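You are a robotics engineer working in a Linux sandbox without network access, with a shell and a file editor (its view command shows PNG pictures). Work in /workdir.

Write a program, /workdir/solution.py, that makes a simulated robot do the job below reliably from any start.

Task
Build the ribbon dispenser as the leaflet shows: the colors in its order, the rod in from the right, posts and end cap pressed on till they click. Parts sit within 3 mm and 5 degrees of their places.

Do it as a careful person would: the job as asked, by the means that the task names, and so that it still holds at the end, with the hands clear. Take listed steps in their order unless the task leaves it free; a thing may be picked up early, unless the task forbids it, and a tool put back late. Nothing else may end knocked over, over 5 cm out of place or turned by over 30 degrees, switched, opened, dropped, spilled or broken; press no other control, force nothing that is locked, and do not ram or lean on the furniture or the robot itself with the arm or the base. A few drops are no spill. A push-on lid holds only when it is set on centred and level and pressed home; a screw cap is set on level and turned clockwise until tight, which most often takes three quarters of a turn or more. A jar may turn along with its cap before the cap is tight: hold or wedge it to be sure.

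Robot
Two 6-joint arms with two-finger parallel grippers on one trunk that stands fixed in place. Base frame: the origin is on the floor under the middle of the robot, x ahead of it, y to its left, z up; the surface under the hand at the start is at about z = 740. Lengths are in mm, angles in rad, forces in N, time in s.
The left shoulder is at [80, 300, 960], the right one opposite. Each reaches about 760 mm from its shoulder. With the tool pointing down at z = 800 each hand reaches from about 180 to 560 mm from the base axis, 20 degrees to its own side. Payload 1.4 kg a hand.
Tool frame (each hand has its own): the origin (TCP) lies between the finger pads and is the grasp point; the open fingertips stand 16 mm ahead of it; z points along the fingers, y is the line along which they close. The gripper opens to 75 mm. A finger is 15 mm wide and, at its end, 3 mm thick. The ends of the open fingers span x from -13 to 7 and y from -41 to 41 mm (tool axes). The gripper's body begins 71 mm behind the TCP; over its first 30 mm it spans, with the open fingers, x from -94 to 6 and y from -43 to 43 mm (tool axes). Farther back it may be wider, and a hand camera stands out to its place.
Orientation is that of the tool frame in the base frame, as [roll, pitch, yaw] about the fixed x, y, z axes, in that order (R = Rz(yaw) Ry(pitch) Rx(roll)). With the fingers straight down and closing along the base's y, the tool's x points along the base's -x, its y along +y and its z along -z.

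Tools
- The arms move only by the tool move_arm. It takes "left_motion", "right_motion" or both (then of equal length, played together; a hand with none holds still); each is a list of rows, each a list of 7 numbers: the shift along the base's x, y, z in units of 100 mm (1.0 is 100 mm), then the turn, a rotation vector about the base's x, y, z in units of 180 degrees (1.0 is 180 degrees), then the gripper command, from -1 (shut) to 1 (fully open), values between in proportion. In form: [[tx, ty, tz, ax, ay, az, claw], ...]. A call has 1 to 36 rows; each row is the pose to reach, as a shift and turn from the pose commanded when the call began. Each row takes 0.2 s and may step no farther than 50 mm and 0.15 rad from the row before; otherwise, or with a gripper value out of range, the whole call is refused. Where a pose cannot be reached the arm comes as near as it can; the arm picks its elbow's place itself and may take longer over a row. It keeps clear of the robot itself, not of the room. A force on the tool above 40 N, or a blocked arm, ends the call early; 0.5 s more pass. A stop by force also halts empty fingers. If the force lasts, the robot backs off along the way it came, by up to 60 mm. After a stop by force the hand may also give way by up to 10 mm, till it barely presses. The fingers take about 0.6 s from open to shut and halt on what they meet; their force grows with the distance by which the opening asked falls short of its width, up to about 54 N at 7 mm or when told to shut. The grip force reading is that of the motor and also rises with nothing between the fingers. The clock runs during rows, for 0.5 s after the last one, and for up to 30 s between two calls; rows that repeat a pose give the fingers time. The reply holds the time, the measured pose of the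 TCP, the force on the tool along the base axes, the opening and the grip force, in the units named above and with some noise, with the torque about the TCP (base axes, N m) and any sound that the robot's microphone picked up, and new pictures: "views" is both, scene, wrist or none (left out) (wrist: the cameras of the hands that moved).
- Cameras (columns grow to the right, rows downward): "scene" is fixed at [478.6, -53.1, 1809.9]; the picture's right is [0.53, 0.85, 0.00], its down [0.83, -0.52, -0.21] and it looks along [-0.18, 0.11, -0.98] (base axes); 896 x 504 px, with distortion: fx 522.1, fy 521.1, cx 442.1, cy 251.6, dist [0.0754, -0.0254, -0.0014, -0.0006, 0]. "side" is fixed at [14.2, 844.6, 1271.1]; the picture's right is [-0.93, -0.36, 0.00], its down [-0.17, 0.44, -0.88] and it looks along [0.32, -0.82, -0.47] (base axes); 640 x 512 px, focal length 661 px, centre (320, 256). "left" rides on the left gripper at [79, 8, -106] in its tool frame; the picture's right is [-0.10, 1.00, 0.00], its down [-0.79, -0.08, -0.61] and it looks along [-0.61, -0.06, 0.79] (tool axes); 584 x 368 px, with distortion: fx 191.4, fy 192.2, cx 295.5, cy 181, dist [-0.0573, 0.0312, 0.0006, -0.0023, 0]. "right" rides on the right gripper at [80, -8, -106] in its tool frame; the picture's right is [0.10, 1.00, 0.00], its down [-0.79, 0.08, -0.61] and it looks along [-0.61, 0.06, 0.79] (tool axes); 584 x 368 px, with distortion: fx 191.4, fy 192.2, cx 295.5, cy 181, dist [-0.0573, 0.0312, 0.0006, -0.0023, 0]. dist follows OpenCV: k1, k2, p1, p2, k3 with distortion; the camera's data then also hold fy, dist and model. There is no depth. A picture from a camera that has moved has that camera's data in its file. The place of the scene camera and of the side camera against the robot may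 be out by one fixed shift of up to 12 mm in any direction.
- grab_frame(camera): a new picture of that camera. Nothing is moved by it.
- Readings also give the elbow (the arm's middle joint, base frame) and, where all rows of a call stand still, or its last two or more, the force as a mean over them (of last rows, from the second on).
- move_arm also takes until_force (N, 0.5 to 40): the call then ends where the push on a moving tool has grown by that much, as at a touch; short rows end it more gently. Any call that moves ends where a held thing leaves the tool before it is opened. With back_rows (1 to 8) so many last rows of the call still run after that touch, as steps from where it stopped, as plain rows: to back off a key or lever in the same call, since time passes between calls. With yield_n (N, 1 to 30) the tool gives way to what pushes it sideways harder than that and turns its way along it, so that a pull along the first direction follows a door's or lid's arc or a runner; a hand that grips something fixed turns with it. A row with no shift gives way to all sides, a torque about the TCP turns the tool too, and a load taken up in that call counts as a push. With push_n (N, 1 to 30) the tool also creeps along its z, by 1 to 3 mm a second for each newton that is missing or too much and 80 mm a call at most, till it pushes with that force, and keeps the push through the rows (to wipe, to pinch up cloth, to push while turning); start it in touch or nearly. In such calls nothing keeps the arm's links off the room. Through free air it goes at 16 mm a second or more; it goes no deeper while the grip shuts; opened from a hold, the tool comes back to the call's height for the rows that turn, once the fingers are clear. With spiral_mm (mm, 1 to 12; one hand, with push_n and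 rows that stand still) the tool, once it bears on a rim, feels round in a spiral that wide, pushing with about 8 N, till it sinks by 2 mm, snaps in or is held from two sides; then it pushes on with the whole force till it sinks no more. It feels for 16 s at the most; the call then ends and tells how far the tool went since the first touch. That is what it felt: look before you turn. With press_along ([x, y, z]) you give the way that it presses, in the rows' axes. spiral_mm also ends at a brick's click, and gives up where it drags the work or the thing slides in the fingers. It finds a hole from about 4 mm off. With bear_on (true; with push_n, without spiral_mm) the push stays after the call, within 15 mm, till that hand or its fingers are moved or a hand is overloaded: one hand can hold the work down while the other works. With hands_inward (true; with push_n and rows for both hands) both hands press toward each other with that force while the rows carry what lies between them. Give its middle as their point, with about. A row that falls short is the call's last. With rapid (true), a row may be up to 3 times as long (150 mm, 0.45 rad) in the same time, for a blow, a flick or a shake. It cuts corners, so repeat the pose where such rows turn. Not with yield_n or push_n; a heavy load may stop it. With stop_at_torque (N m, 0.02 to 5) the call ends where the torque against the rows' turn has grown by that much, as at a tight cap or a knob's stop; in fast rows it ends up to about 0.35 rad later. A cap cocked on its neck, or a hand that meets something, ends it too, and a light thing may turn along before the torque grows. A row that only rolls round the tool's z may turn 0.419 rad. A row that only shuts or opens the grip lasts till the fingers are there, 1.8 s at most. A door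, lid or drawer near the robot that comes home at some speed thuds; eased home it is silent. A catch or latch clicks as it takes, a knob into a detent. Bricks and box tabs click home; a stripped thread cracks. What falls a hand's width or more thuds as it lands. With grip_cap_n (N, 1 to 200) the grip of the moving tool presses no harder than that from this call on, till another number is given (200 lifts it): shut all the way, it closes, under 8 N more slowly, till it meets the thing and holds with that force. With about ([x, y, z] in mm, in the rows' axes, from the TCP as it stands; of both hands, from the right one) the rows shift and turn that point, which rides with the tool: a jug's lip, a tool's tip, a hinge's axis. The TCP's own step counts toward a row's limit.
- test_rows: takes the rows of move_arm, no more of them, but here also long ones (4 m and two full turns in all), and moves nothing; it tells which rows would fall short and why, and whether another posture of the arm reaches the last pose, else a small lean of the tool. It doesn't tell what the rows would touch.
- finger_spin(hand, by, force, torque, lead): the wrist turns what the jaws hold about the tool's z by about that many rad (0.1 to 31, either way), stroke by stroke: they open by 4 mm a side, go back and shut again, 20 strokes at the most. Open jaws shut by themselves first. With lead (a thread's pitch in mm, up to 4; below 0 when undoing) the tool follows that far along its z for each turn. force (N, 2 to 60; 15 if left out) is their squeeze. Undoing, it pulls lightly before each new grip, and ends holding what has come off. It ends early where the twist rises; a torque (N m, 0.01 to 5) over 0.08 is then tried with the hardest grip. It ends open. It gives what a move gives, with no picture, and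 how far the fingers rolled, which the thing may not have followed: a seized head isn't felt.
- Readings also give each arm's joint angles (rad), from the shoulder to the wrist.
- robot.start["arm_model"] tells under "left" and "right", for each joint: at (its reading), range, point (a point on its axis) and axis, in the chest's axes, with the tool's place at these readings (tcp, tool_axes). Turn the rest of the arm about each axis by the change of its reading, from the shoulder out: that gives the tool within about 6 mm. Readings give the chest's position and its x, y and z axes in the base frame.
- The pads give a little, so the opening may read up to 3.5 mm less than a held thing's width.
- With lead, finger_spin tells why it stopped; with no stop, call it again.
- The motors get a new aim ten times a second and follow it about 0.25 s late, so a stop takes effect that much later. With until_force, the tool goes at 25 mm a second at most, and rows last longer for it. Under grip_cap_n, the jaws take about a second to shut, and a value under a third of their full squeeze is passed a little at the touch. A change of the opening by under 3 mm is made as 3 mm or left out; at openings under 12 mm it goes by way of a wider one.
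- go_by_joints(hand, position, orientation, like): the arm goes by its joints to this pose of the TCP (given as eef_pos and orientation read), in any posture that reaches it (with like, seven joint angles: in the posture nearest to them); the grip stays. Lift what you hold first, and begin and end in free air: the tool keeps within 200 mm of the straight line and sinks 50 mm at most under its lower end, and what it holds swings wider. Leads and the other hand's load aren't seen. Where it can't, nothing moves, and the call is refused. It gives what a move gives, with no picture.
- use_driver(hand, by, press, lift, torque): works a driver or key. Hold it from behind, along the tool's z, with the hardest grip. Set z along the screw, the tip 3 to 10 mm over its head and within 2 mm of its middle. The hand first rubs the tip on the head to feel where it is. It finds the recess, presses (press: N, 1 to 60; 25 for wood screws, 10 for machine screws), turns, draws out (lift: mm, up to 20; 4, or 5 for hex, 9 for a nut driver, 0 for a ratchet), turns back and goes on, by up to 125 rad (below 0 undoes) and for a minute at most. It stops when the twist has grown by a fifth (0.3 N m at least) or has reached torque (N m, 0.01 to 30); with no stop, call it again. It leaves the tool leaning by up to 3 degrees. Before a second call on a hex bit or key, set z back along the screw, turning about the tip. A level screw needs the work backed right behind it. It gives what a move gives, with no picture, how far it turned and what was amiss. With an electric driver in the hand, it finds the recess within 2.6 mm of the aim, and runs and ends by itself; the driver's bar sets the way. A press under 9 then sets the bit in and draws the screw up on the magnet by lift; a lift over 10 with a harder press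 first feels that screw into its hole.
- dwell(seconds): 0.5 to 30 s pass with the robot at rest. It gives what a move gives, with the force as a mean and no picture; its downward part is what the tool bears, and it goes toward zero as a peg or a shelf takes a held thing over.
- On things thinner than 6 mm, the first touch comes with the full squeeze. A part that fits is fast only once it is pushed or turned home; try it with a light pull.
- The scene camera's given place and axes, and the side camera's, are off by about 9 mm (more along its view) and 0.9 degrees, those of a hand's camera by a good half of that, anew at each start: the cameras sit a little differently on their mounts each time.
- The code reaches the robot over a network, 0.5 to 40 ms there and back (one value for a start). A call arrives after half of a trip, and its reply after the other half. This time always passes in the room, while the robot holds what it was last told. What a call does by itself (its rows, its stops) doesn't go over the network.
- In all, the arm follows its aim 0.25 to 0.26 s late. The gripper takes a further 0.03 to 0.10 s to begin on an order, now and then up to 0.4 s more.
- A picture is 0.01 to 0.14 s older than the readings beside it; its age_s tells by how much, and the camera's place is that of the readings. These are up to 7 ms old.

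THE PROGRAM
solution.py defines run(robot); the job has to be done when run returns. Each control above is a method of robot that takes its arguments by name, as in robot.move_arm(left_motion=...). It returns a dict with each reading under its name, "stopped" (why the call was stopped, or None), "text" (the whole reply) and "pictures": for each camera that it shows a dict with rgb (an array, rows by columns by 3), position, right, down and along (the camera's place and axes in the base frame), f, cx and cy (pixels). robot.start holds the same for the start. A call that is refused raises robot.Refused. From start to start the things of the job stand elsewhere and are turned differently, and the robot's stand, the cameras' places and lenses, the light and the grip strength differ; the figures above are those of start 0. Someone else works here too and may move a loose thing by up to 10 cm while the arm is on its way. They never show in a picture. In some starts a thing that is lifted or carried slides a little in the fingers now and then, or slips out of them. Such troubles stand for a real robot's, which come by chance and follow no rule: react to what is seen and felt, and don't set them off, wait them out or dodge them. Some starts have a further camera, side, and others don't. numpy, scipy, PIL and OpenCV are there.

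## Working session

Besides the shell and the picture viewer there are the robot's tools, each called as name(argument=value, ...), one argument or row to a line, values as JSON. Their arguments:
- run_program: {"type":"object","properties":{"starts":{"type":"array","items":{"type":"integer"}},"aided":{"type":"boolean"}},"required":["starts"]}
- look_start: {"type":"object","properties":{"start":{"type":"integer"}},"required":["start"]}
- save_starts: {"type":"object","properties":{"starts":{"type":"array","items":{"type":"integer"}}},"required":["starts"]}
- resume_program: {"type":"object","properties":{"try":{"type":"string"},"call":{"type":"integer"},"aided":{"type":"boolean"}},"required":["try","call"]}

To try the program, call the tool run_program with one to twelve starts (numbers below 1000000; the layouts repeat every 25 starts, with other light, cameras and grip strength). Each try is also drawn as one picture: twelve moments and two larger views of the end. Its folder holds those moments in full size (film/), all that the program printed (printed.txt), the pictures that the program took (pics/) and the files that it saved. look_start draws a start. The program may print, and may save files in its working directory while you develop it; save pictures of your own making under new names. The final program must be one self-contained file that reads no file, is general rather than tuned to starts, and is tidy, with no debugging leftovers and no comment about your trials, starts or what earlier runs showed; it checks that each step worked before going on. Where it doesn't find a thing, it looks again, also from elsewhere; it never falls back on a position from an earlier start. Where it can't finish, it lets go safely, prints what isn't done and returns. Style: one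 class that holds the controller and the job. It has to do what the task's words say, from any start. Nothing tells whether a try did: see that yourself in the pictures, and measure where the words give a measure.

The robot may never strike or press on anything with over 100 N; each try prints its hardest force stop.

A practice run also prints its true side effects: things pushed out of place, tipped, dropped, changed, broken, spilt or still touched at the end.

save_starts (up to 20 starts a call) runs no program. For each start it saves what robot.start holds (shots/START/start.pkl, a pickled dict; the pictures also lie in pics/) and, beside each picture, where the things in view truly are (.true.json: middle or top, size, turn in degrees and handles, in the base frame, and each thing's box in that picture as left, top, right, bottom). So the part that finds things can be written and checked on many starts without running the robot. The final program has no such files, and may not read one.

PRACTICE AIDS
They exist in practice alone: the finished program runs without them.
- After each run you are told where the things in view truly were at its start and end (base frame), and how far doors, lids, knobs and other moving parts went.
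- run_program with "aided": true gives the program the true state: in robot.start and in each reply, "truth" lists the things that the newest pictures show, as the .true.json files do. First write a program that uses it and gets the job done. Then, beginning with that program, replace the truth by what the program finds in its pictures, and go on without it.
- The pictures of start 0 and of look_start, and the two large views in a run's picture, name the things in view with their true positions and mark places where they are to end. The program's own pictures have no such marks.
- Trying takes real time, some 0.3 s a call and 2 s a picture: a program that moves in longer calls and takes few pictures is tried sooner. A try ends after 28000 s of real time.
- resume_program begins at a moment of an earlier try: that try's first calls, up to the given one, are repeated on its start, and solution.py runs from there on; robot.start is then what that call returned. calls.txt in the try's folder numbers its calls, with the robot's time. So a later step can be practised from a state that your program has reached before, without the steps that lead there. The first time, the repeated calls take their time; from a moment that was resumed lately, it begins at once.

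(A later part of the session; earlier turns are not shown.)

```bash
cd /workdir && sed -n 1021,1500p solution.py
```

```text
    def put(self, body, pose, parent=None):
        """Forget where the body was: it is now just at `pose`, and rides on `parent`."""
        if body.state is None:
            self.add(body, np.zeros((6, 6)))
        body.parent, body.local = parent, pose if parent is None else inv(parent.pose) @ pose
        self.cov[body.state], self.cov[:, body.state] = 0, 0

    def forget(self, arm):
        """Start afresh on an arm's faults and its camera's mount."""
        arm.correct(arm.usual - arm.faults)
        self.cov[arm.state], self.cov[:, arm.state] = 0, 0
        self.cov[arm.state, arm.state], arm.views = arm.spread, 0
        self.loosen(arm.camera, sigma((4.5, 4.5, 8), 0.4))

    def loosen(self, body, spread):
        """Add to the doubt about a body's frame: six standard deviations, or a matrix whose columns are such motions."""
        spread = np.diag(spread) if spread.ndim == 1 else spread
        self.cov[body.state, body.state][-6:, -6:] += spread @ spread.T

    def copy(self):
        return self.cov.copy(), [(b, b.parent, b.local, b.faults.copy() if isinstance(b, Arm) else None) for b in self.bodies]

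    def restore(self, copy):
        self.cov = copy[0].copy()
        for body, body.parent, body.local, faults in copy[1]:
            if faults is not None:
                body.faults = faults.copy()

    def moved(self, arm, q):
        """An arm has new readings; the part of its error that no fault explains is partly a new one."""
        keep = np.exp(-np.abs(q - arm.q).sum() / 0.6)
        rest = slice(arm.state.stop - 6, arm.state.stop)
        self.cov[rest] *= keep
        self.cov[:, rest] *= keep
        self.loosen(arm, arm.REST * np.sqrt(1 - keep ** 2) * (1 + np.linalg.norm(arm.shortfall(q)) / 3))
        arm.faults[18:] *= keep
        arm.slack = np.clip(arm.slack + (q - arm.q) / 0.003, -1, 1)
        arm.q = q
        arm.local = arm.tool(q)

    def motion(self, body, against):
        """How the unknowns move a body against another, in the body's axes."""
        T = np.zeros((6, len(self.cov)))
        for sign, end in ((1, body), (-1, against)):
            for link in end.line():
                if link.state is not None:
                    T[:, link.state] += sign * link.twists()
        return adjoint(inv(body.pose)) @ T

    def doubt(self, body, against):
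        H = self.motion(body, against)
        return np.sqrt(np.diag(H @ self.cov @ H.T))

    def fuse(self, body, camera, local):
        """Take in that a body's frame in a camera's is `local`, unless that is too unlikely. Gives whether it was taken in."""
        before, total = self.copy(), np.zeros(len(self.cov))
        for _ in range(3):
            H = self.motion(body, camera)
            miss, S = gap(body.pose, camera.pose @ local) + H @ total, H @ self.cov @ H.T + np.diag(sigma(1.5, 0.4) ** 2)
            gain = self.cov @ H.T @ np.linalg.inv(S)
            total += self.correct(gain @ miss - total)
        if likely := miss @ np.linalg.solve(S, miss) < 25:
            self.cov -= gain @ S @ gain.T
        else:
            self.restore(before)
        return likely

    def correct(self, step):
        for body in self.bodies:
            body.correct(step[body.state])
        return step

    def see(self, picture, bodies, scene, least=0.5, limit=30.0):
        """Fit bodies to a picture, within `limit` pixels. Gives the share of their edges that was found, and how many show.

        A fit with a share below `least` is taken back.
        """
        before, total = None, np.zeros(len(self.cov))
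        for _ in range(5):
            edges = Edges(picture, bodies, scene)
            if edges.trust.sum() < FEW_EDGES:
                share = 0.0
                break
            before = before or self.copy()
            J, H, noise = self.linearise(edges, bodies)
            S, mean = H @ self.cov @ H.T + noise, -H @ total
            reach = min(2 + 2.5 * np.sqrt(np.percentile(np.sum(J @ S * J, 1), 80)), limit)
            edges.search(reach)
            z, info, pull, share = self.best_fit(edges, J, S, mean, reach)
            gain = self.cov @ H.T @ np.linalg.inv(np.eye(len(S)) + info @ S)
            total += self.correct(gain @ (pull - info @ mean) - total)
            shift = np.sqrt(np.mean((J @ z) ** 2))
            if shift < 0.7 and reach < 8:
                break
            limit = min(3 + shift / 3, 7.0, limit)
        if share >= least:
            self.cov -= gain @ info @ (H @ self.cov)
            self.cov = (self.cov + self.cov.T) / 2
        elif before:
            self.restore(before)
        return share, edges.trust.sum()

    def confirm(self, picture, part, scene, slack, least=0.5):
        """As `see`, for a part that may have shifted by `slack` since it was last seen; that takes a share above `least`."""
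        before = self.copy()
        near = self.see(picture, [part], scene)
        if near[0] > 0.8 or near[1] < FEW_EDGES:
            return near
        after = self.copy()
        self.restore(before)
        self.loosen(part, slack)
        far = self.see(picture, [part], scene)
        if far[0] > max(0.4 + 0.6 * near[0], least):
            return far
        self.restore(after)
        return near

    def linearise(self, edges, bodies):
        """Per body seven numbers: its motion against the camera, and how much fatter than its shape it looks.

        J takes them to the edge points' moves, H takes the unknowns to them, and `noise` is what this view adds.
        The rims of a plate that is seen edge-on tell nothing of its motion in its own plane.
        """
        camera, J, H, noise = edges.picture.camera, np.zeros((len(edges.point), 7 * len(bodies))), [], []
        for k, body in enumerate(bodies):
            own, M = edges.body == k, inv(camera.pose) @ body.pose
            point, normal = edges.point[own], edges.normal[own]
            seen = apply(M, point)
            slope = np.stack([np.sum((edges.picture.pixels(seen + 0.01 * M[:3, i]) - edges.pixel[own]) * normal, 1) / 0.01
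                              for i in range(3)], 1)
            if body.plate:
                slope[np.abs(unit(slope)[:, 0]) > 0.97, 1:] = 0
            J[own, 7 * k:7 * k + 7] = np.c_[slope, np.cross(point, slope), edges.outward[own]]
            H += [self.motion(body, camera), np.zeros((1, len(self.cov)))]
            blur, size = 0.08 + 0.15 * np.linalg.norm(M[:3, 3]) / edges.picture.focal[0] + body.glare, max(s.radius for s in body.solids)
            depth = np.r_[inv(M)[:3, 3] * body.glare / size, np.zeros(4)]
            noise.append(np.diag([blur] * 3 + [blur / size] * 3 + [0.25]) ** 2 + np.outer(depth, depth))
        return J, np.vstack(H), block_diag(*noise)

    def best_fit(self, edges, J, S, mean, reach):
        """The likeliest motion z of the bodies, with the information that the edges give and the share of them found."""
        firm, weight = np.linalg.inv(S), edges.trust
        begins, first = [np.zeros(len(S))], reach / 2
        if reach > 7:
            first = max(reach / 5, 1.5)
            draws = self.random.standard_normal((400, len(S))) @ np.linalg.cholesky(S).T
            few = self.random.permutation(len(J))[:120]
            miss = (edges.offset[few] - (draws @ J[few].T)[..., None]) / first
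            merit = (edges.worth[few] * np.exp(-0.5 * miss ** 2)).max(2) @ weight[few]
            begins += list(draws[np.argsort(-merit)[:8]])
        fits = []
        for z in begins:
            for width in np.geomspace(first, 0.8, 7):
                offset, suit = edges.match(J @ z, width)
                firmness = weight * suit / (0.75 * width) ** 2
                info, pull = J.T @ (J * firmness[:, None]), J.T @ (firmness * offset)
                z = np.linalg.solve(info + firm, pull + firm @ mean)
            found = edges.match(J @ z, 1.0)[1] @ weight
            fits.append((found - 0.25 * (z - mean) @ firm @ (z - mean), z, info, pull, found / weight.sum()))
        return max(fits, key=lambda fit: fit[0])[1:]


# ---------------------------------------------------------------- room for the hands

TIGHT, FAIR, WIDE = 0, 1, 2


@functools.cache
def hand_points(width, opening):
    """Points on all that a hand sweeps as it closes from `opening` to `width`, and which of them are fingertip."""
    profile, points = np.array(FINGER[::-1]), []
    for z in (15.5, 12, 8, 4, 0, -5, -11, -18, -25, -32, -39, -45, -56, -70):
        x0, x1, inner, outer = (np.interp(z, profile[:, 0], column) for column in profile.T[1:])
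        pitch = 5 if z > -12 else 12
        points += [grid(spaced(x0, x1, pitch), side * spaced(width / 2 + inner, opening / 2 + outer, pitch + 2), [z]) for side in (-1, 1)]
    points += [grid(spaced(-94, 6, 14), spaced(-48, 48, 14), [-62]), grid((-94, 6), spaced(-48, 48, 14), (-80, -100)),
               grid((-76, -44, -12), (-32, 0, 32), (-130, -160, -190)), grid((77, 97), (-18, 0, 18), (-127, -107)),
               grid(spaced(0, 70, 12), (-8, 8), [-112])]
    points = np.concatenate(points)
    return points, points[:, 2] > -12


class Ground:
    """The height of everything as seen from above, on a grid of 1 mm, widened by several margins and, last, narrowed.

    A wall stands on the right, at y = `wall`. The tool frames in `shunned` have led to mishaps.
    """

    CORNER, SIZE, WIDENED = np.array([-100, -850]), (1150, 1700), (0, 2, 6, 14)
    # Per kind of margin, for the rest of a hand and for its fingertips: the map to use and the height to keep above it.
    MAP = np.array([(2, 1), (3, 2), (3, 3)])
    ABOVE = np.array([(4.0, 1.0), (10.0, 2.0), (16.0, 16.0)])

    def __init__(self, bodies, wall, shunned):
        self.wall, self.shunned = wall, shunned
        height = np.full(self.SIZE, TABLE, np.float32)
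        for P in sorted((apply(body.pose, solid.points) for body in bodies for solid in body.solids), key=lambda P: P[:, 2].max()):
            hull = cv2.convexHull(np.round(8 * (P[:, :2] - self.CORNER)[:, ::-1]).astype(np.int32))
            cv2.fillConvexPoly(height, hull, float(P[:, 2].max()), shift=3)
        self.maps = np.stack([cv2.dilate(height, np.ones((2 * r + 1,) * 2)) for r in self.WIDENED] + [cv2.erode(height, np.ones((5, 5)))])

    def under(self, frames, points, maps):
        """For points that ride on each of some frames: their heights, and the ground's."""
        P = apply_all(frames, points)
        i, j = (np.clip(P[..., k] - self.CORNER[k] + 0.5, 0, self.SIZE[k] - 1).astype(np.int32) for k in (0, 1))
        return P[..., 2], self.maps[maps, i, j]

    def clearance(self, frames, points, tips, margin):
        """How far each frame could sink with that margin kept."""
        own, ground = self.under(frames, points, self.MAP[margin, tips.astype(int)])
        return (own - ground - self.ABOVE[margin, tips.astype(int)]).min(1)

    def costs(self, arm, frames, width, opening, push=None, steep=1.5):
        """How awkward it is to come down to each of the tool frames, and to push that way; infinite where it cannot be done."""
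        cost = np.full(len(frames), np.inf)
        clear = np.minimum(frames[:, 1, 3] + 40, frames[:, 1, 3] - frames[:, 1, :3] @ TOOL_FROM_WRIST) > self.wall + 160
        which = np.flatnonzero(clear & (frames[:, 2, 2] < -0.45) & (np.abs(frames[:, 2, 1]) < 0.55))
        room = np.minimum(arm.room(frames[which]), arm.room(shifted(frames[which], 45 * EZ)) + 0.03)
        which, room = which[room > 0.05], room[room > 0.05]
        if len(which):
            M, hand = frames[which], hand_points(width, opening)
            strain = steep * (np.arccos(np.minimum(-M[:, 2, 2], 1)) / (45 * DEG)) ** 2
            if push is not None:
                strain = (np.linalg.norm(np.cross(M[:, :3, :3] @ TOOL_FROM_WRIST, push), axis=1) / (45 if push[2] else 90)) ** 2
            strain += sum(2 * np.exp(-np.sum(((M - bad) / (0.7, 0.7, 0.7, 30)) ** 2, (1, 2))) for bad in self.shunned)
            strain += 4 * np.maximum(0.5 + M[:, 2, :3] @ unit(-arm.camera.local[:3, 3]), 0)
            tight = self.clearance(M, *hand, TIGHT)
            squeeze = np.clip(-self.clearance(M, *hand, FAIR) / 4, 0, 1) + np.clip(1 - tight / 1.5, 0, 1)
            cost[which] = np.where(tight > 0, 0.12 / room + strain + 5 * M[:, 2, 1] ** 2 + squeeze, np.inf)
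        return cost

    def holds(self, arm, part, poses, spare, push=None):
        """Per grip: the least cost of holding a part at all of the poses with `spare` mm of opening, and the turn that gives it."""
        cost = np.zeros((len(part.turns), len(part.grips)))
        for width in np.unique(part.widths):
            group = part.widths == width
            tools = (part.turns[:, None] @ part.grips[group]).reshape(-1, 4, 4)
            for pose in poses:
                cost[:, group] += self.costs(arm, pose @ tools, width, min(width + spare, 75), push).reshape(len(part.turns), -1) / len(poses)
        return cost.min(0), cost.argmin(0)

    def landing(self, part, way):
        """The frame in which a part, about as it is, first touches the ground as it comes along a direction."""
        M = part.pose
        for stance in part.stances:
            up = M[:3, :3].T @ EZ
            ups = part.turns[:, :3, :3] @ stance[2, :3]
            if part.axis is not None:
                ups = np.array([(u @ part.axis) * part.axis + np.linalg.norm(np.cross(u, part.axis)) * unit(up - (up @ part.axis) * part.axis)
                                for u in ups])
            if np.max(ups @ up) > np.cos(9 * DEG):
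                M = frame(M[:3, 3], turn_onto(M[:3, :3] @ ups[np.argmax(ups @ up)], EZ) @ M[:3, :3])
        frames = np.array([shifted(M, t * way) for t in np.arange(-25, 40, 0.25)])
        own, ground = self.under(frames, part.points, -1)
        return frames[np.argmax((own - ground).min(1) < 0.2)]

    def bears(self, part):
        """Whether a part could rest where it is believed to be, with its middle among the points that are borne."""
        points = np.concatenate([scale * part.points for scale in (1, 0.7, 0.4)])
        own, ground = self.under(part.pose[None], points, 2)
        borne = apply(part.pose, points)[own[0] - ground[0] < 8, :2]
        return len(borne) > 0 and cv2.pointPolygonTest(hull(borne), tuple(part.place[:2]), True) > -6

    def rests(self, part, frames):
        """Those of a part's frames at floor level in which it can be left on the table or a board, clear of other things; raised onto it."""
        low, high = (self.under(frames, part.points, k)[1] for k in (0, 3))
        level = (high.max(1) - low.min(1) < 1) & (low.min(1) < TABLE + BOARD_TOP + 2)
        return shifted(frames[level], low[level].max(1)[:, None] * EZ)

    def space(self, spots):
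        """How far the spots are from anything that stands on the table."""
        distance = cv2.distanceTransform((self.maps[0] < TABLE + 2).astype(np.uint8), cv2.DIST_L2, 5)
        return distance[tuple((spots - self.CORNER).astype(int).T)]


# ---------------------------------------------------------------- the controller and the job

class Halt(Exception):
    """Something did not go as planned."""


class Builder:
    """Moves the arms, keeps track of the parts and builds the dispenser."""

    # By how many mm the fingers open wider than a part to take it from the other hand, to pick it up and to let it go.
    PASS_SPARE, PICK_SPARE, FREE_SPARE = 22, 16, 9
    # The share of the bar's edges that may fail to show against the base.
    WOOD_ON_WOOD = 0.14

    def __init__(self, robot):
        self.robot, self.belief, self.random = robot, Belief(), np.random.default_rng(0)
        self.left, self.right = self.arms = Arm("left", 1), Arm("right", -1)
        for arm in self.arms:
            self.belief.add(arm, arm.spread)
        self.hands = [body for arm in self.arms for body in [arm] + arm.fingers]
        self.read(robot.start)
        self.cameras = {name: Body(name) for name in ("scene", "side") if name in robot.start["pictures"]}
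        for name, camera in self.cameras.items():
            self.belief.put(camera, Picture(robot.start["pictures"][name]).pose)
            self.belief.loosen(camera, sigma((9, 9, 13), 0.7))
        for arm in self.arms:
            mount = inv(chain(arm.side, arm.q)[0]) @ Picture(robot.start["pictures"][arm.name]).pose
            self.belief.put(arm.camera, arm.pose @ mount, arm)
            self.belief.forget(arm)
        self.trunk, self.leaflet = Body("trunk", trunk_shape()), Body("leaflet", leaflet_shape())
        self.leaflet.lost, self.order, self.edge, self.wall = True, None, None, -540.0
        self.base = base()
        self.spool_board, self.rod_board = Part("spool board", spool_board_shape()), Part("rod board", rod_board_shape())
        self.dividers, self.spools = [divider() for _ in RACK_X], {colour: spool(colour) for colour in RIBBONS}
        self.rod, self.cap, self.bar, self.posts = rod(), cap(), bar(), [post(), post()]
        self.parts = [self.base, self.spool_board, self.rod_board, self.bar, self.rod, *self.dividers, *self.spools.values(),
                      self.cap, *self.posts]
        for part in self.parts:
            self.belief.put(part, flat((400, 0, TABLE), 0))
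        self.seats, self.shunned, self.credible, self.confused = [], [], 65.0, False

    # ------------------------------------------------------------ moving

    def other(self, arm):
        return self.left if arm is self.right else self.right

    def call(self, control, **arguments):
        try:
            self.read(getattr(self.robot, control)(**arguments))
        except self.robot.Refused as refusal:
            self.reply = self.reply | {"stopped": f"{control} was refused: {refusal}"}

    def read(self, reply):
        """Take in a reply: the arms' readings, and the click of a part that is being put into its seat."""
        self.reply = reply
        click = any(line.startswith("heard") and ("snap" in line or "click" in line) for line in reply.get("text", "").splitlines())
        for arm in self.arms:
            turn = Rotation.from_euler("xyz", reply[arm.name + "_orientation"]).as_matrix()
            self.belief.moved(arm, joints(arm.side, frame(reply[arm.name + "_eef_pos"], turn)))
            arm.set_width(reply[arm.name + "_grip_width"])
            if click and arm.seat and arm.seat.clicks:
                arm.seat.part = arm.held

    def play(self, aims):
        """Command lists of joint angles, one list for each moving arm. A stop changes the commands of both arms: they are `astray`."""
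        paths = {arm: [arm.command] + list(path) for arm, path in aims.items()}
        rows = {arm: [] for arm in aims}
        for k in range(len(next(iter(aims.values())))):
            moves = [gap(chain(arm.side, path[k])[0], chain(arm.side, path[k + 1])[0]) for arm, path in paths.items()]
            cuts = int(max(1, *(np.ceil(max(np.linalg.norm(d[:3]) / 42, np.linalg.norm(d[3:]) / 0.13)) for d in moves)))
            for arm, path in paths.items():
                rows[arm] += list(np.linspace(path[k], path[k + 1], cuts + 1)[1:])
        for first in range(0, len(rows[arm]), 36):
            motions = {}
            for arm in aims:
                begin, motion = chain(arm.side, arm.command)[0], []
                for arm.command in rows[arm][first:first + 36]:
                    M = chain(arm.side, arm.command)[0]
                    turn = rotvec(M[:3, :3] @ begin[:3, :3].T)
                    motion.append(np.r_[(M - begin)[:3, 3] / 100, turn / np.pi, arm.opening / 37.5 - 1].tolist())
                motions[arm.name + "_motion"] = motion
            self.call("move_arm", views="none", **motions)
            if self.reply["stopped"] or "out of reach" in self.reply["text"]:
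                for arm in self.arms:
                    arm.command, arm.astray = arm.q, True
                self.shunned += [arm.pose for arm in aims]
                raise Halt(self.reply["stopped"] or "a pose was out of reach")
            if any(map(self.emptied, self.arms)):
                raise Halt("a part has slipped out of the fingers")

    def emptied(self, arm):
        return arm.held and arm.width < 0.6 * arm.grasp

    def lead(self, arm, path):
        """Commands that take the readings along a path of joint angles, against the joints' friction and the arm's load."""
        last, aims = arm.q, []
        for arm.aim in path:
            arm.heading = np.clip(arm.heading + (arm.aim - last) / 0.002, -1, 1)
            aims.append(arm.aim + arm.droop + arm.friction * arm.heading + arm.yielding(arm.aim, arm.load))
            last = arm.aim
        return aims

    def follow(self, arm, path, free=True):
        """Go along a path of joint angles. In free air, learn from how far each joint rests behind its aim."""
        self.play({arm: self.lead(arm, path + path[-1:])})
        if free:
            behind = np.clip(path[-1] - arm.q, -0.015, 0.015)
            arm.droop += 0.25 * behind
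            arm.friction = np.clip(arm.friction + 0.1 * behind * arm.heading, 0.001, 0.02)

    def line(self, arm, M, pace, begin=None):
        """The joint angles along the tool's straight way to frame M, `pace` mm apart."""
        begin = arm.pose if begin is None else begin
        shift, turn = M[:3, 3] - begin[:3, 3], rotvec(M[:3, :3] @ begin[:3, :3].T)
        count = int(max(1, np.ceil(np.linalg.norm(shift) / pace), np.ceil(np.linalg.norm(turn) / 0.1)))
        return [arm.readings_for(frame(begin[:3, 3] + t * shift, rot(t * turn) @ begin[:3, :3])) for t in np.arange(1, count + 1) / count]

    def glide(self, arm, M, pace=12.0, free=True):
        self.follow(arm, self.line(arm, M, pace), free)

    def home_in(self, arm, M, within, lowest=-np.inf):
        """Correct a small miss of frame M until it is `within` bounds along the room's axes, and not lower than `lowest`."""
        for tries in range(4):
            miss = arm.place - M[:3, 3]
            if np.all(np.abs(miss) < within) and miss[2] > lowest:
                return True
            if tries == 3 or np.linalg.norm(miss) > 5:
                return False
            self.glide(arm, shifted(M, -0.3 * tries * miss), 4, False)

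    def relax(self, *arms):
        """Stop pressing on whatever the hands touch."""
        for arm in arms:
            arm.aim, arm.heading, arm.load = arm.q, np.zeros(6), np.zeros(6)
        self.play({arm: np.linspace(arm.command, arm.q + arm.droop, 4)[1:] for arm in arms})

    def push(self, forces):
        """Let hands, each where it was last sent, push with the given forces."""
        aims = {}
        for arm, force in forces.items():
            change = arm.yielding(arm.aim, np.r_[force, 0, 0, 0] - arm.load)
            arm.load, aims[arm] = np.r_[force, 0, 0, 0], [arm.command + t * change for t in (0.25, 0.5, 0.75, 1, 1)]
        self.play(aims)

    def jump(self, arm, q):
        """Go to joint angles by the robot's own way, after which the command is known exactly."""
        M = chain(arm.side, q)[0]
        turn = Rotation.from_matrix(M[:3, :3]).as_euler("xyz")
        self.call("go_by_joints", hand=arm.name, position=M[:3, 3].tolist(), orientation=turn.tolist())
        if self.reply["stopped"]:
            arm.command, arm.astray = arm.q, True
            raise Halt(self.reply["stopped"])
        arm.command, arm.astray = q, False

    def grip(self, arm, opening):
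        arm.opening = float(np.clip(opening, 0, 75))
        self.play({arm: [arm.command] * 2})

    def ground(self, *without):
        """The ground that the hands keep clear of; a fallen part that is not yet located may be anywhere near its last place."""
        doubts = [Body("doubt", [box((-110, 110), (-110, 110), (0, 75), "unknown")], flat((*part.place[:2], TABLE), 0))
                  for part in self.parts if part.stray and not part.sure and part not in without]
        return Ground([body for body in self.things() if body not in without and body.parent not in self.arms] + doubts, self.wall, self.shunned)

    def headroom(self, arm, frames, ground):
        """How far the hand and what it holds are above a safe height, at each of some tool frames."""
        points = hand_points(round(min(arm.width, arm.opening)), round(max(arm.width, arm.opening)))[0]
        if arm.held:
            points = np.r_[points, apply(arm.held.local, arm.held.points)]
        return ground.clearance(np.array(frames), points, np.zeros(len(points), bool), WIDE)

    def above(self, arm, M, ground):
        return shifted(M, EZ * max(0, -self.headroom(arm, [M], ground)[0]))

    def distance(self, arm, path, others=None):
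        """The least distance between an arm along a path and the other arm, as it stands or along `others`."""
        other = self.other(arm)
        own = np.concatenate([arm.balls(q) for q in path])
        rest = np.concatenate([other.balls(q) for q in others or [other.q]])
        return np.min(np.linalg.norm(own[:, None, :3] - rest[:, :3], axis=2) - own[:, 3:] - rest[:, 3])

    def route(self, arm, M, ground):
        """The joint angles on the way up, across and down to a safe height over frame M."""
        hover = self.above(arm, M, ground)
        ends = [self.above(arm, arm.pose, ground), hover]
        for _ in range(12):
            a, b = (arm.readings_for(end) for end in ends)
            lack = -self.headroom(arm, [arm.tool(q) for q in np.linspace(a, b, 2 + int(np.abs(b - a).max() / 0.06))], ground).min()
            if lack < 3:
                break
            level = min(end[2, 3] for end in ends) + lack
            ends = [shifted(end, EZ * max(0, level - end[2, 3])) for end in ends]
        steps = int(np.ceil(max(np.abs(b - a).max() / 0.12, np.abs(b - a)[:3].max() / 0.075)))
        return self.line(arm, ends[0], 25) + list(np.linspace(a, b, steps + 1)[1:]) + self.line(arm, hover, 20, ends[1])

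    def travel(self, arm, M, opening=None):
        """Go to a safe height over frame M. The other arm makes way if it has to."""
        if opening is not None:
            self.rise(arm)
            arm.opening = float(min(opening, 75))
        path = self.route(arm, M, self.ground())
        if self.distance(arm, path + [arm.readings_for(M)]) < 30 and not self.other(arm).held:
            self.park(self.other(arm))
        self.follow(arm, path)
```

```bash
cd /workdir && sed -n 1501,1900p solution.py
```

```text
    def rise(self, arm):
        M = self.above(arm, arm.pose, self.ground())
        if M[2, 3] > arm.place[2] + 5:
            self.glide(arm, M, 9, False)

    def parking(self, arm):
        swing, radius = (55 * DEG, 250) if arm is self.left else (-30 * DEG, 205)
        return frame(arm.shoulder[:3, 3] + rot(EZ * swing) @ (radius, 0, 10), hand_axes(swing))

    def park(self, *arms):
        for arm in arms:
            M = self.parking(arm)
            if np.linalg.norm(arm.place - M[:3, 3]) > 30:
                high = self.above(arm, arm.pose, self.ground())
                path = self.line(arm, high, 25) + [arm.readings_for(shifted(high, (0, 30 * arm.side, 40)))]
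                self.follow(arm, path + list(np.linspace(path[-1], arm.readings_for(M), 8)[1:]))

    # ------------------------------------------------------------ looking

    def things(self):
        return [body for body in [self.trunk, self.leaflet] + self.parts if not any(link.lost for link in body.line())]

    def on_bench(self, points, margin=0):
        """Which points are over the bench, with a margin to the boards' near corner."""
        return (points[..., 0] > self.edge + margin) & (np.abs(points[..., 1] - self.wall - BENCH_HALF) < BENCH_HALF - 100 - margin)

    def scene(self, picture, *also):
        """All that is known to be in the room of a picture; `also` counts as known, with what rides on it."""
        things = self.things()
        things += [part for part in self.parts if part not in things and (part in also or part.parent in also and not part.lost)]
        return things + picture.hands

    def shoot(self, camera):
        picture = Picture(self.robot.grab_frame(camera=camera.name)["pictures"][camera.name], camera, self.hands)
        arm = camera.parent
        if arm and arm.views < 6 and not arm.held:
            arm.views += 1
            self.belief.see(picture, arm.fingers, self.scene(picture))
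        return picture

    def merit(self, picture, part, share, count):
        """How much of a picture speaks for a part where it is believed to be, given the share of its edges that was found."""
        return count * (2 * share - 1) + colour_gain(picture, part, [body for body in self.scene(picture) if body is not part])

    def suppose(self, pictures, part, M, ground):
        """Try a guess at a part's frame against some pictures, and give its merit. With only one, the part has to lie on the ground."""
        group = [part] + [body for body in self.parts if body.parent is part and not body.lost]

        def fit(M, shift, turn, pictures, limit):
            self.belief.put(part, M)
            self.belief.loosen(part, part.play(shift, turn))
            return [self.belief.see(picture, group, self.scene(picture, part), limit=limit if picture is pictures[0] else 5 * limit)
                    for picture in pictures]

        spread = ((6, 6, 0.1), (0.03, 0.03, 4)) if part.level else ((4, 4, 2), 10 if part.stray else (3, 3, 12))
        if fit(M, *spread, pictures[:1], 8.0 if part.level else 4.5)[0][0] < 0.5:
            return 0.0
        if part.level:
            fits = fit(flat((*part.place[:2], TABLE), yaw_of(part.pose)), (40, 40, 0.1), (0.03, 0.03, 5), pictures, 4.5)
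        elif len(pictures) == 1:
            fits = fit(ground.landing(part, unit(part.place - pictures[0].camera.place)), (15, 15, 0.5), (1.5, 1.5, 8), pictures, 4.5)
        else:
            fit(part.pose, 12, 12, pictures, 6.0)
            fits = fit(part.pose, 2, 3, pictures, 4.5)
        perched = part.lost and not part.stray and apply(part.pose, part.points)[:, 2].min() > TABLE + 2 * BOARD_TOP
        afloat = part.stray and not (self.on_bench(part.place, -60) and ground.bears(part))
        buried = part.stray and any(body.contains(part.place) for body in self.things() if body is not part and self.rod not in (body, part))
        if perched or afloat or buried or max(share for share, _ in fits) < 0.55:
            return 0.0
        return sum(self.merit(picture, part, *found) for picture, found in zip(pictures, fits))

    def find(self, pictures, part, beat=4.0, within=np.inf):
        """Search pictures for a part, `within` so many mm of where it was, with more than a given merit. Gives whether it was found."""
        taken = part.refuted + [body.place for body in self.things() if body.name == part.name and body is not part]
        was, ground, before, best, pose = part.pose, self.ground(part, self.leaflet), self.belief.copy(), None, None

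        def trials():
            for k, picture in enumerate(pictures):
                frames = guesses(picture, part, [body for body in self.scene(picture) if part not in body.line()])
                frames = [M for M in frames if np.linalg.norm((M - was)[:2, 3]) < within][:80 if part.stray else 40]
                yield from ((k, M) for M in [was][:len(pictures) - 1] + frames)
            if best and part.stray:
                yield from itertools.product(range(len(pictures)), [pose @ turn for turn in part.mimics])

        for k, M in trials():
            merit = self.suppose(pictures[k:] + pictures[:k], part, M, ground)
            if merit > beat and all(np.linalg.norm(part.place - place) > 12 for place in taken):
                beat, best, pose, camera = merit, self.belief.copy(), part.pose, pictures[k].camera
                seen = inv(camera.pose) @ pose
            self.belief.restore(before)
        if best:
            if not part.level or part.lost or not self.belief.fuse(part, camera, seen):
                self.confused |= part.sure and part in (self.spool_board, self.rod_board)
                self.belief.restore(best)
            part.lost, part.sure = False, len(pictures) > 1 or not part.stray and np.linalg.norm(part.place - camera.place) < 370
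        return best is not None

    def check(self, picture, part):
        """Whether a picture bears out where a part is. One that fails is unsure, and lost if it fails again.

        Gloss can hide edges from one side, so a part is trusted once it was borne out from elsewhere, or found to sit in its seat.
        Where little of the base shows, what is built on it speaks for it.
        """
        scene = self.scene(picture)
        if part.parent in self.arms:
            if part is not self.rod or picture.camera.parent is not part.parent:
                for size in (1, 3):
                    slack = part.play((4, 0.3 / size, 4), (0.5 / size, 8, 0.5 / size), part.parent.pose) * size
                    if self.belief.confirm(picture, part, scene, slack, 0.7)[0] >= 0.5:
                        break
            return True
        share, count = self.belief.confirm(picture, part, scene, self.slack(part))
        if part is self.bar and part.parent is self.base:
            share += self.WOOD_ON_WOOD
        if part is self.base and share < 0.5:
            built = [part] + list(filter(self.seated, self.parts))
            share = max(share, self.belief.see(picture, built, scene, np.inf, 4.5)[0] - 0.15)
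        if part.sure and (share >= 0.42 or count < 3 * FEW_EDGES) or self.seated(part):
            return True
        if part.sure and not part.level:
            part.sure, part.doubted = np.linalg.norm(part.place - part.doubted) < 3, part.place
            return part.sure
        merit = self.merit(picture, part, share, count)
        fits = share >= 0.5 and (merit > 0 or part.parent is self.base)
        part.stray |= not fits and not part.level
        if self.find([picture], part, (1.12 if part.level else 1.3) * max(merit, 0) + 4, 30 if fits and not part.level else np.inf):
            return part.sure
        part.lost = not fits and count > 3 * FEW_EDGES and not part.sure
        part.sure = fits or part.sure and share >= 0.25
        return part.sure

    def seated(self, part):
        return any(part is seat.part for seat in self.seats)

    def study(self, picture, focus=()):
        """Fit everything to a picture, what shows largest first, and check the parts in `focus`. Gives those of them that fail."""
        missed = []
        for part in sorted(self.parts, key=lambda part: (not part.level, not part.sure, -picture.extent(part))):
            known = part in self.things() and all(link.sure for link in part.line() if link in self.parts)
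            if part in focus and not part.lost:
                missed += [] if self.check(picture, part) else [part]
            elif known and not (part is self.rod and part.parent in self.arms):
                scene = self.scene(picture)
                share, count = self.belief.see(picture, [part], scene, 0.65)
                if part.level and share < 0.3 and count > 60 and self.belief.confirm(picture, part, scene, self.slack(part))[0] < 0.5:
                    self.find([picture], part, 20)
        self.confused |= any(arm.oddness() > self.credible for arm in self.arms)
        return missed

    def slack(self, part):
        """By how much a part may have shifted unseen. Once the rod is in its holes, it can only slide."""
        if part is self.rod and self.seated(part):
            return part.play((5, 0.3, 0.3), 0.1, self.base.pose)
        return part.play((7, 7, 0.05), (0.01, 0.01, 3)) if part.level else part.play((5, 5, 2), (4, 4, 8))

    def look(self, arm, *focus):
        """Study a new picture of a hand's camera; the parts in `focus` have to be where they are believed to be."""
        picture = self.shoot(arm.camera)
        for part in self.study(picture, focus):
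            raise Halt(f"the {part.name} is not where it was")
        for part in focus:
            if part.stray and part.mimics:
                self.check_way_round(picture, part)

    def check_way_round(self, picture, part):
        """Take a part that has fallen to be turned end for end, if a picture clearly speaks for that."""
        before, merits = self.belief.copy(), []
        for turn in (np.eye(4), part.mimics[0]):
            self.belief.restore(before)
            self.belief.put(part, part.pose @ turn, part.parent)
            self.belief.loosen(part, part.play(0.5, 0.5))
            merits.append(self.merit(picture, part, *self.belief.see(picture, [part], self.scene(picture), limit=4.5)))
        if merits[1] > merits[0] + 15:
            raise Halt(f"the {part.name} is the other way round")
        self.belief.restore(before)

    def vantage(self, arm, points, far, subject=None, shun=(), partner=None):
        """The cost and the frame of the best place from which a hand's camera sees some points on a subject, so `far` away.

        It would rather not look along the directions in `shun`, and keeps clear of the other arm on its path `partner`.
        """
        target, other, ground = np.mean(points, 0), self.other(arm), self.ground()
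        *turns, slant, aside = self.random.uniform((-180, -50, -20, 8, -35), (180, 0, 20, 36, 35), (4000, 5)).T * DEG
        distance, frames = self.random.uniform(*far, len(slant)), np.tile(np.eye(4), (len(slant), 1, 1))
        frames[:, :3, :3] = Rotation.from_euler("ZYX", np.transpose(turns)).as_matrix() @ TOOL_DOWN
        sight = (frames[:, :3, :3] @ unit(np.c_[-np.tan(slant), np.tan(aside), np.ones_like(slant)])[..., None])[..., 0]
        frames[:, :3, 3] = target - frames[:, :3, :3] @ arm.camera.local[:3, 3] - distance[:, None] * sight
        cost = ground.costs(arm, frames, 75, 75, steep=0.2) + np.abs(joints(arm.side, frames) - arm.q).max(1) / 2
        cost += distance / 120 + 2 * aside ** 2 + 4 * (slant - 0.4) ** 2 + sum(3 * (sight @ way) ** 2 for way in shun)
        good = np.flatnonzero(np.isfinite(cost))
        good = good[ground.clearance(frames[good], *hand_points(75, 75), WIDE) > 0]
        scene = [body for body in self.things() + self.hands if subject not in body.line()]
        best, here, looks, apart = (np.inf, None), (arm.local, arm.width), 0, min(30, self.distance(arm, [arm.q]) - 5)
        for k in good[np.argsort(cost[good])][:400]:
            if cost[k] >= best[0] or looks > 60:
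                break
            if partner and self.distance(arm, [arm.readings_for(frames[k])], partner) < 30:
                continue
            if other.held and self.distance(arm, self.route(arm, frames[k], ground)) < apart:
                continue
            arm.local, looks = frames[k], looks + 1
            arm.set_width(75)
            sights, seen = points - arm.camera.place, apply(inv(arm.camera.pose), points)
            outside = np.any(np.abs(seen[:, :2]) > seen[:, 2:] * HAND_FIELD, 1)
            hidden = np.mean(outside | (cast(scene, arm.camera.place, unit(sights))[0] < np.linalg.norm(sights, axis=1) - 8))
            best = min(best, (cost[k] + 5 * hidden, frames[k]), key=lambda option: option[0])
            arm.local = here[0]
            arm.set_width(here[1])
        return best

    def view(self, point, arms=None, far=(170, 260), subject=None, shun=(EX / 2, EY / 2), size=12):
        """Take the camera of a free hand to where it sees all within `size` of a point well. Gives a picture from there, or None."""
        points = point + grid((-size, 0, size), (-size, 0, size), [6])
        options = [(*self.vantage(arm, points, far, subject, shun), arm) for arm in arms or self.arms if not arm.held]
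        _, M, arm = min(options, key=lambda option: option[0], default=(0, None, None))
        if M is not None:
            self.travel(arm, M, 75)
            return self.shoot(arm.camera)

    def pictures(self, near=None):
        """Pictures from one place after another, for as long as something is being searched."""
        spots = [None] + [np.array([x, y, TABLE]) for x in (400, 580) for y in (0, 300, -250)] + [None]
        for spot in spots if near is None else [near] + spots:
            if spot is None:
                self.park(*self.arms)
                for camera in self.cameras.values():
                    picture = self.shoot(camera)
                    self.study(picture)
                    yield picture
            elif picture := self.view(spot, far=(280, 350), shun=(EX, EY), size=120):
                self.study(picture)
                yield picture

    def pinpoint(self, part):
        """Look at a part that may lie anyhow from three sides, and fit it to all of the pictures."""
        pictures, sights = [], []
        for _ in range(3):
            if picture := self.view(part.place, subject=part, shun=sights):
                self.study(picture)
                pictures.append(picture.freeze())
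                sights.append(unit(part.place - picture.camera.place))
        part.lost = not self.find(pictures, part, 12 if part in self.dividers else 40, 90)
        part.refuted += [part.place] * part.lost
        self.belief.loosen(part, part.play(1, 0.5))

    def locate(self, part):
        """Make sure of where a part is, searching for it if it is lost."""
        search, part.refuted = self.pictures(np.r_[part.place[:2], TABLE + 10]), []
        for _ in range(10):
            if part.lost and not any(self.find([picture], part) for picture in search):
                break
            if part.stray and not part.sure:
                self.pinpoint(part)
            elif not part.sure and (picture := self.view(part.place, subject=part)):
                self.study(picture, [part])
            elif not part.sure:
                self.park(*self.arms)
            if part.sure or self.seated(part):
                return
        raise Halt(f"the {part.name} is nowhere to be seen")

    def stock(self, board, parts, places):
        """Expect parts at their places on a board."""
        for part, place in zip(parts, places):
            self.belief.put(part, board.pose @ frame(place), board)
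            self.belief.loosen(part, part.play(0.5, 0.4))
            part.lost, part.sure = False, True

    def survey(self):
        """Find the boards, the base and the leaflet, and read the colours."""
        self.stock(self.spool_board, self.dividers, [(x, RACK_Y, BOARD_TOP + DIVIDER_HALF[2]) for x in RACK_X])
        self.stock(self.rod_board, (self.rod, self.bar, self.cap), (ROD_REST, BAR_REST, CAP_REST))
        drawn = np.array([[on_sheet(u + du, v + dv) for u, v in bay for du, dv in grid((-3, 0, 3), (-5, 0, 5))] for bay in SHEET_SPOOLS])
        nested = np.array([grid((x - 6, x, x + 6), (NEST_Y - 8, NEST_Y, NEST_Y + 8), [NEST_Z + 20]) for x in NEST_X])
        nests = None
        for picture in self.pictures():
            if not self.order:
                M, match = find_leaflet(picture)
                if match > 0.55:
                    self.belief.put(self.leaflet, M, None if picture.camera.parent else picture.camera)
                    self.leaflet.lost = False
                    self.order = ribbon_order(picture, self.scene(picture), apply(M, drawn))
            for part in self.parts[2::-1]:
                if part.lost:
                    self.find([picture], part)
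            if not self.spool_board.lost and not nests:
                nests = ribbon_order(picture, self.scene(picture), apply(self.spool_board.pose, nested))
                self.stock(self.spool_board, [self.spools[colour] for colour in nests or ()], [(x, NEST_Y, NEST_Z) for x in NEST_X])
            if self.order and not any(part.lost for part in self.parts[:3]):
                break
        else:
            raise Halt("the leaflet, the base and the two boards were not all found")
        for part in self.parts:
            if part.lost:
                self.find([picture], part)
        self.calibrate()

    def calibrate(self):
        """Let each hand's camera see a board and the base. Where the cameras have come to disagree, what they told is forgotten first."""
        if self.confused:
            self.credible, self.confused = 1.3 * self.credible, False
            for arm in self.arms:
                self.belief.forget(arm)
            for part in self.parts:
                if part.parent is None:
                    self.belief.loosen(part, 1.5 * self.slack(part))
                    part.sure = False
        for arm, part in ((self.right, self.rod_board), (self.right, self.base), (self.left, self.spool_board), (self.left, self.base)):
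            if picture := self.view(part.place + 20 * EZ, [arm], (260, 325), part, (1.5 * EX, 1.5 * EY), 100):
                self.study(picture, [part])
        self.edge = min(apply(board.pose, board.points)[:, 0].min() for board in self.parts[1:3])
        self.wall = (self.spool_board.place + self.rod_board.place)[1] / 2 - BENCH_HALF

    # ------------------------------------------------------------ handling

    def reach(self, arm, part, hold, width, spare):
        """Bring the open fingers round a part; `hold` is the tool's frame in the part's. Gives the frame aimed at."""
        planned, ground = part.pose, self.ground(part)
        while spare > self.FREE_SPARE and ground.clearance((planned @ hold)[None], *hand_points(width, min(width + spare, 75)), TIGHT)[0] <= 0:
            spare -= 1
        self.shunned.append(planned @ hold)
        self.travel(arm, planned @ hold, width + spare)
        for _ in range(3):
            expected = inv(arm.pose) @ part.pose
            self.look(arm, part)
            moved = gap(planned, part.nearest(part.pose, planned))
            if np.linalg.norm(moved[:3]) > 15 or np.linalg.norm(moved[3:]) > 0.2:
                raise Halt(f"the {part.name} lies otherwise than was thought")
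            M = part.nearest(part.pose, planned) @ hold
            hover = shifted(M, EZ * (arm.place[2] - M[2, 3]))
            if np.linalg.norm(gap(expected, inv(arm.pose) @ part.pose)[:3]) < 5:
                break
            self.glide(arm, hover)
        lowest = min(self.ground(part).clearance(M[None], *hand_points(width, min(width + spare, 75)), TIGHT)[0] + 0.3, 2)
        for _ in range(3):
            near = shifted(M, 8 * EZ)
            self.follow(arm, self.line(arm, hover, 12) + self.line(arm, near, 12, hover) + self.line(arm, M, 4, near), False)
            if self.home_in(arm, M, (2.5, 2.5, 1.6), -max(lowest, 0.3)):
                return M
            hover = shifted(M, 14 * EZ)
        self.rise(arm)
        part.sure, arm.astray = self.seated(part), True
        raise Halt(f"the hand does not get to the {part.name}")

    def clasp(self, arm, part, M, hold, width):
        """Close a hand that was sent to frame M on a part. Gives whether the fingers have the part's width between them."""
        self.grip(arm, 0)
        if held := width - 4.5 < arm.width < width + 2.5:
            off = gap(arm.pose, M) * (1, 0, 1, 0, 1, 0)
            self.belief.put(part, arm.pose @ nudge(off) @ inv(hold), arm)
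            self.belief.loosen(part, part.play((1, 0.3, 1), (0.5, 1.5, 0.5), arm.pose))
            arm.held, arm.grasp, arm.mishaps = part, arm.width, 0
            self.shunned.pop()
        return held

    def take(self, arm, part, hold, width, spare=PICK_SPARE):
        """Take a part from where it rests."""
        M, opening = self.reach(arm, part, hold, width, spare), arm.opening
        if not self.clasp(arm, part, M, hold, width):
            self.let_go(arm, opening - arm.width)
            part.sure, part.stray = False, not part.level and part.parent is not self.base
            raise Halt(f"the fingers did not close on the {part.name}")

    def meeting(self, giver, part, hold, width, seat):
        """Where a hand that has a part in the grip `hold` can pass it to the other hand, in a grip that suits its seat.

        Gives the cost, the part's frame there, the other hand's frame in the part's, and the width that it holds.
        The seat trades places with the free one of its kind that is nearest to that hand.
        """
        taker, ground, best = self.other(giver), self.ground(part), (np.inf, None, None, None)
        twin = min((twin for twin in self.seats if twin.parts is seat.parts and not twin.part), key=lambda twin: taker.side * twin.local[0, 3])
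        seat.local, twin.local = twin.local, seat.local
        fit = ground.holds(taker, part, self.course(seat), self.FREE_SPARE, self.thrust(seat))[0] + part.demerits
        fingers, options = hand_points(width, min(width + self.PICK_SPARE, 75)), []
        taken = cKDTree(apply(hold, fingers[0]))
        for j in np.flatnonzero(np.isfinite(fit) & (taker.name in seat.arms)):
            points = hand_points(part.widths[j], min(part.widths[j] + self.PASS_SPARE, 75))[0]
            for grip in part.turns[::1 if part.axis is None else 3] @ part.grips[j]:
                if (apart := taken.query(apply(grip, points), distance_upper_bound=20)[0].min()) > 9:
                    options.append((fit[j] + max(20 - apart, 0) / 5, grip, part.widths[j]))
        for first, grip, grasp in sorted(options, key=lambda option: option[0])[:16]:
            near = np.tile(np.eye(4), (600, 1, 1))
            near[:, :3, :3] = Rotation.from_euler("ZYX", self.random.normal((0, 0, 0), (75, 25, 18), (600, 3)) * DEG).as_matrix() @ TOOL_DOWN
            near[:, :3, 3] = self.random.uniform((250, -130, 860), (450, 130, 980), (600, 3))
            given = near @ inv(grip) @ hold
            room, wrist = np.minimum(giver.room(given), giver.room(given @ STAND_OFF)), (given @ STAND_OFF @ frame(-TOOL_FROM_WRIST))[:, :3, 3]
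            free = (room > 0.1) & (wrist[:, 0] > 240) & (ground.clearance(given, *fingers, WIDE) > 10)
            cost = first + sum(ground.costs(taker, frames, 75, 75, steep=0.5) for frames in (near, near @ STAND_OFF)) / 2
            cost += np.where(free, 0.2 / room + given[:, 2, 2] + 1, np.inf)
            for k in np.argsort(cost)[:6]:
                if cost[k] < best[0]:
                    q, way_in = giver.readings_for(given[k]), self.route(taker, near[k] @ STAND_OFF, ground)
                    if self.distance(taker, way_in, [q]) > 12:
                        best = (cost[k], near[k] @ inv(grip), grip, grasp)
        return best

    def hand_over(self, giver, seat):
        """Pass the held part to the other hand, in a grip that suits its seat. Gives whether there was a way to."""
        part, taker = giver.held, self.other(giver)
```

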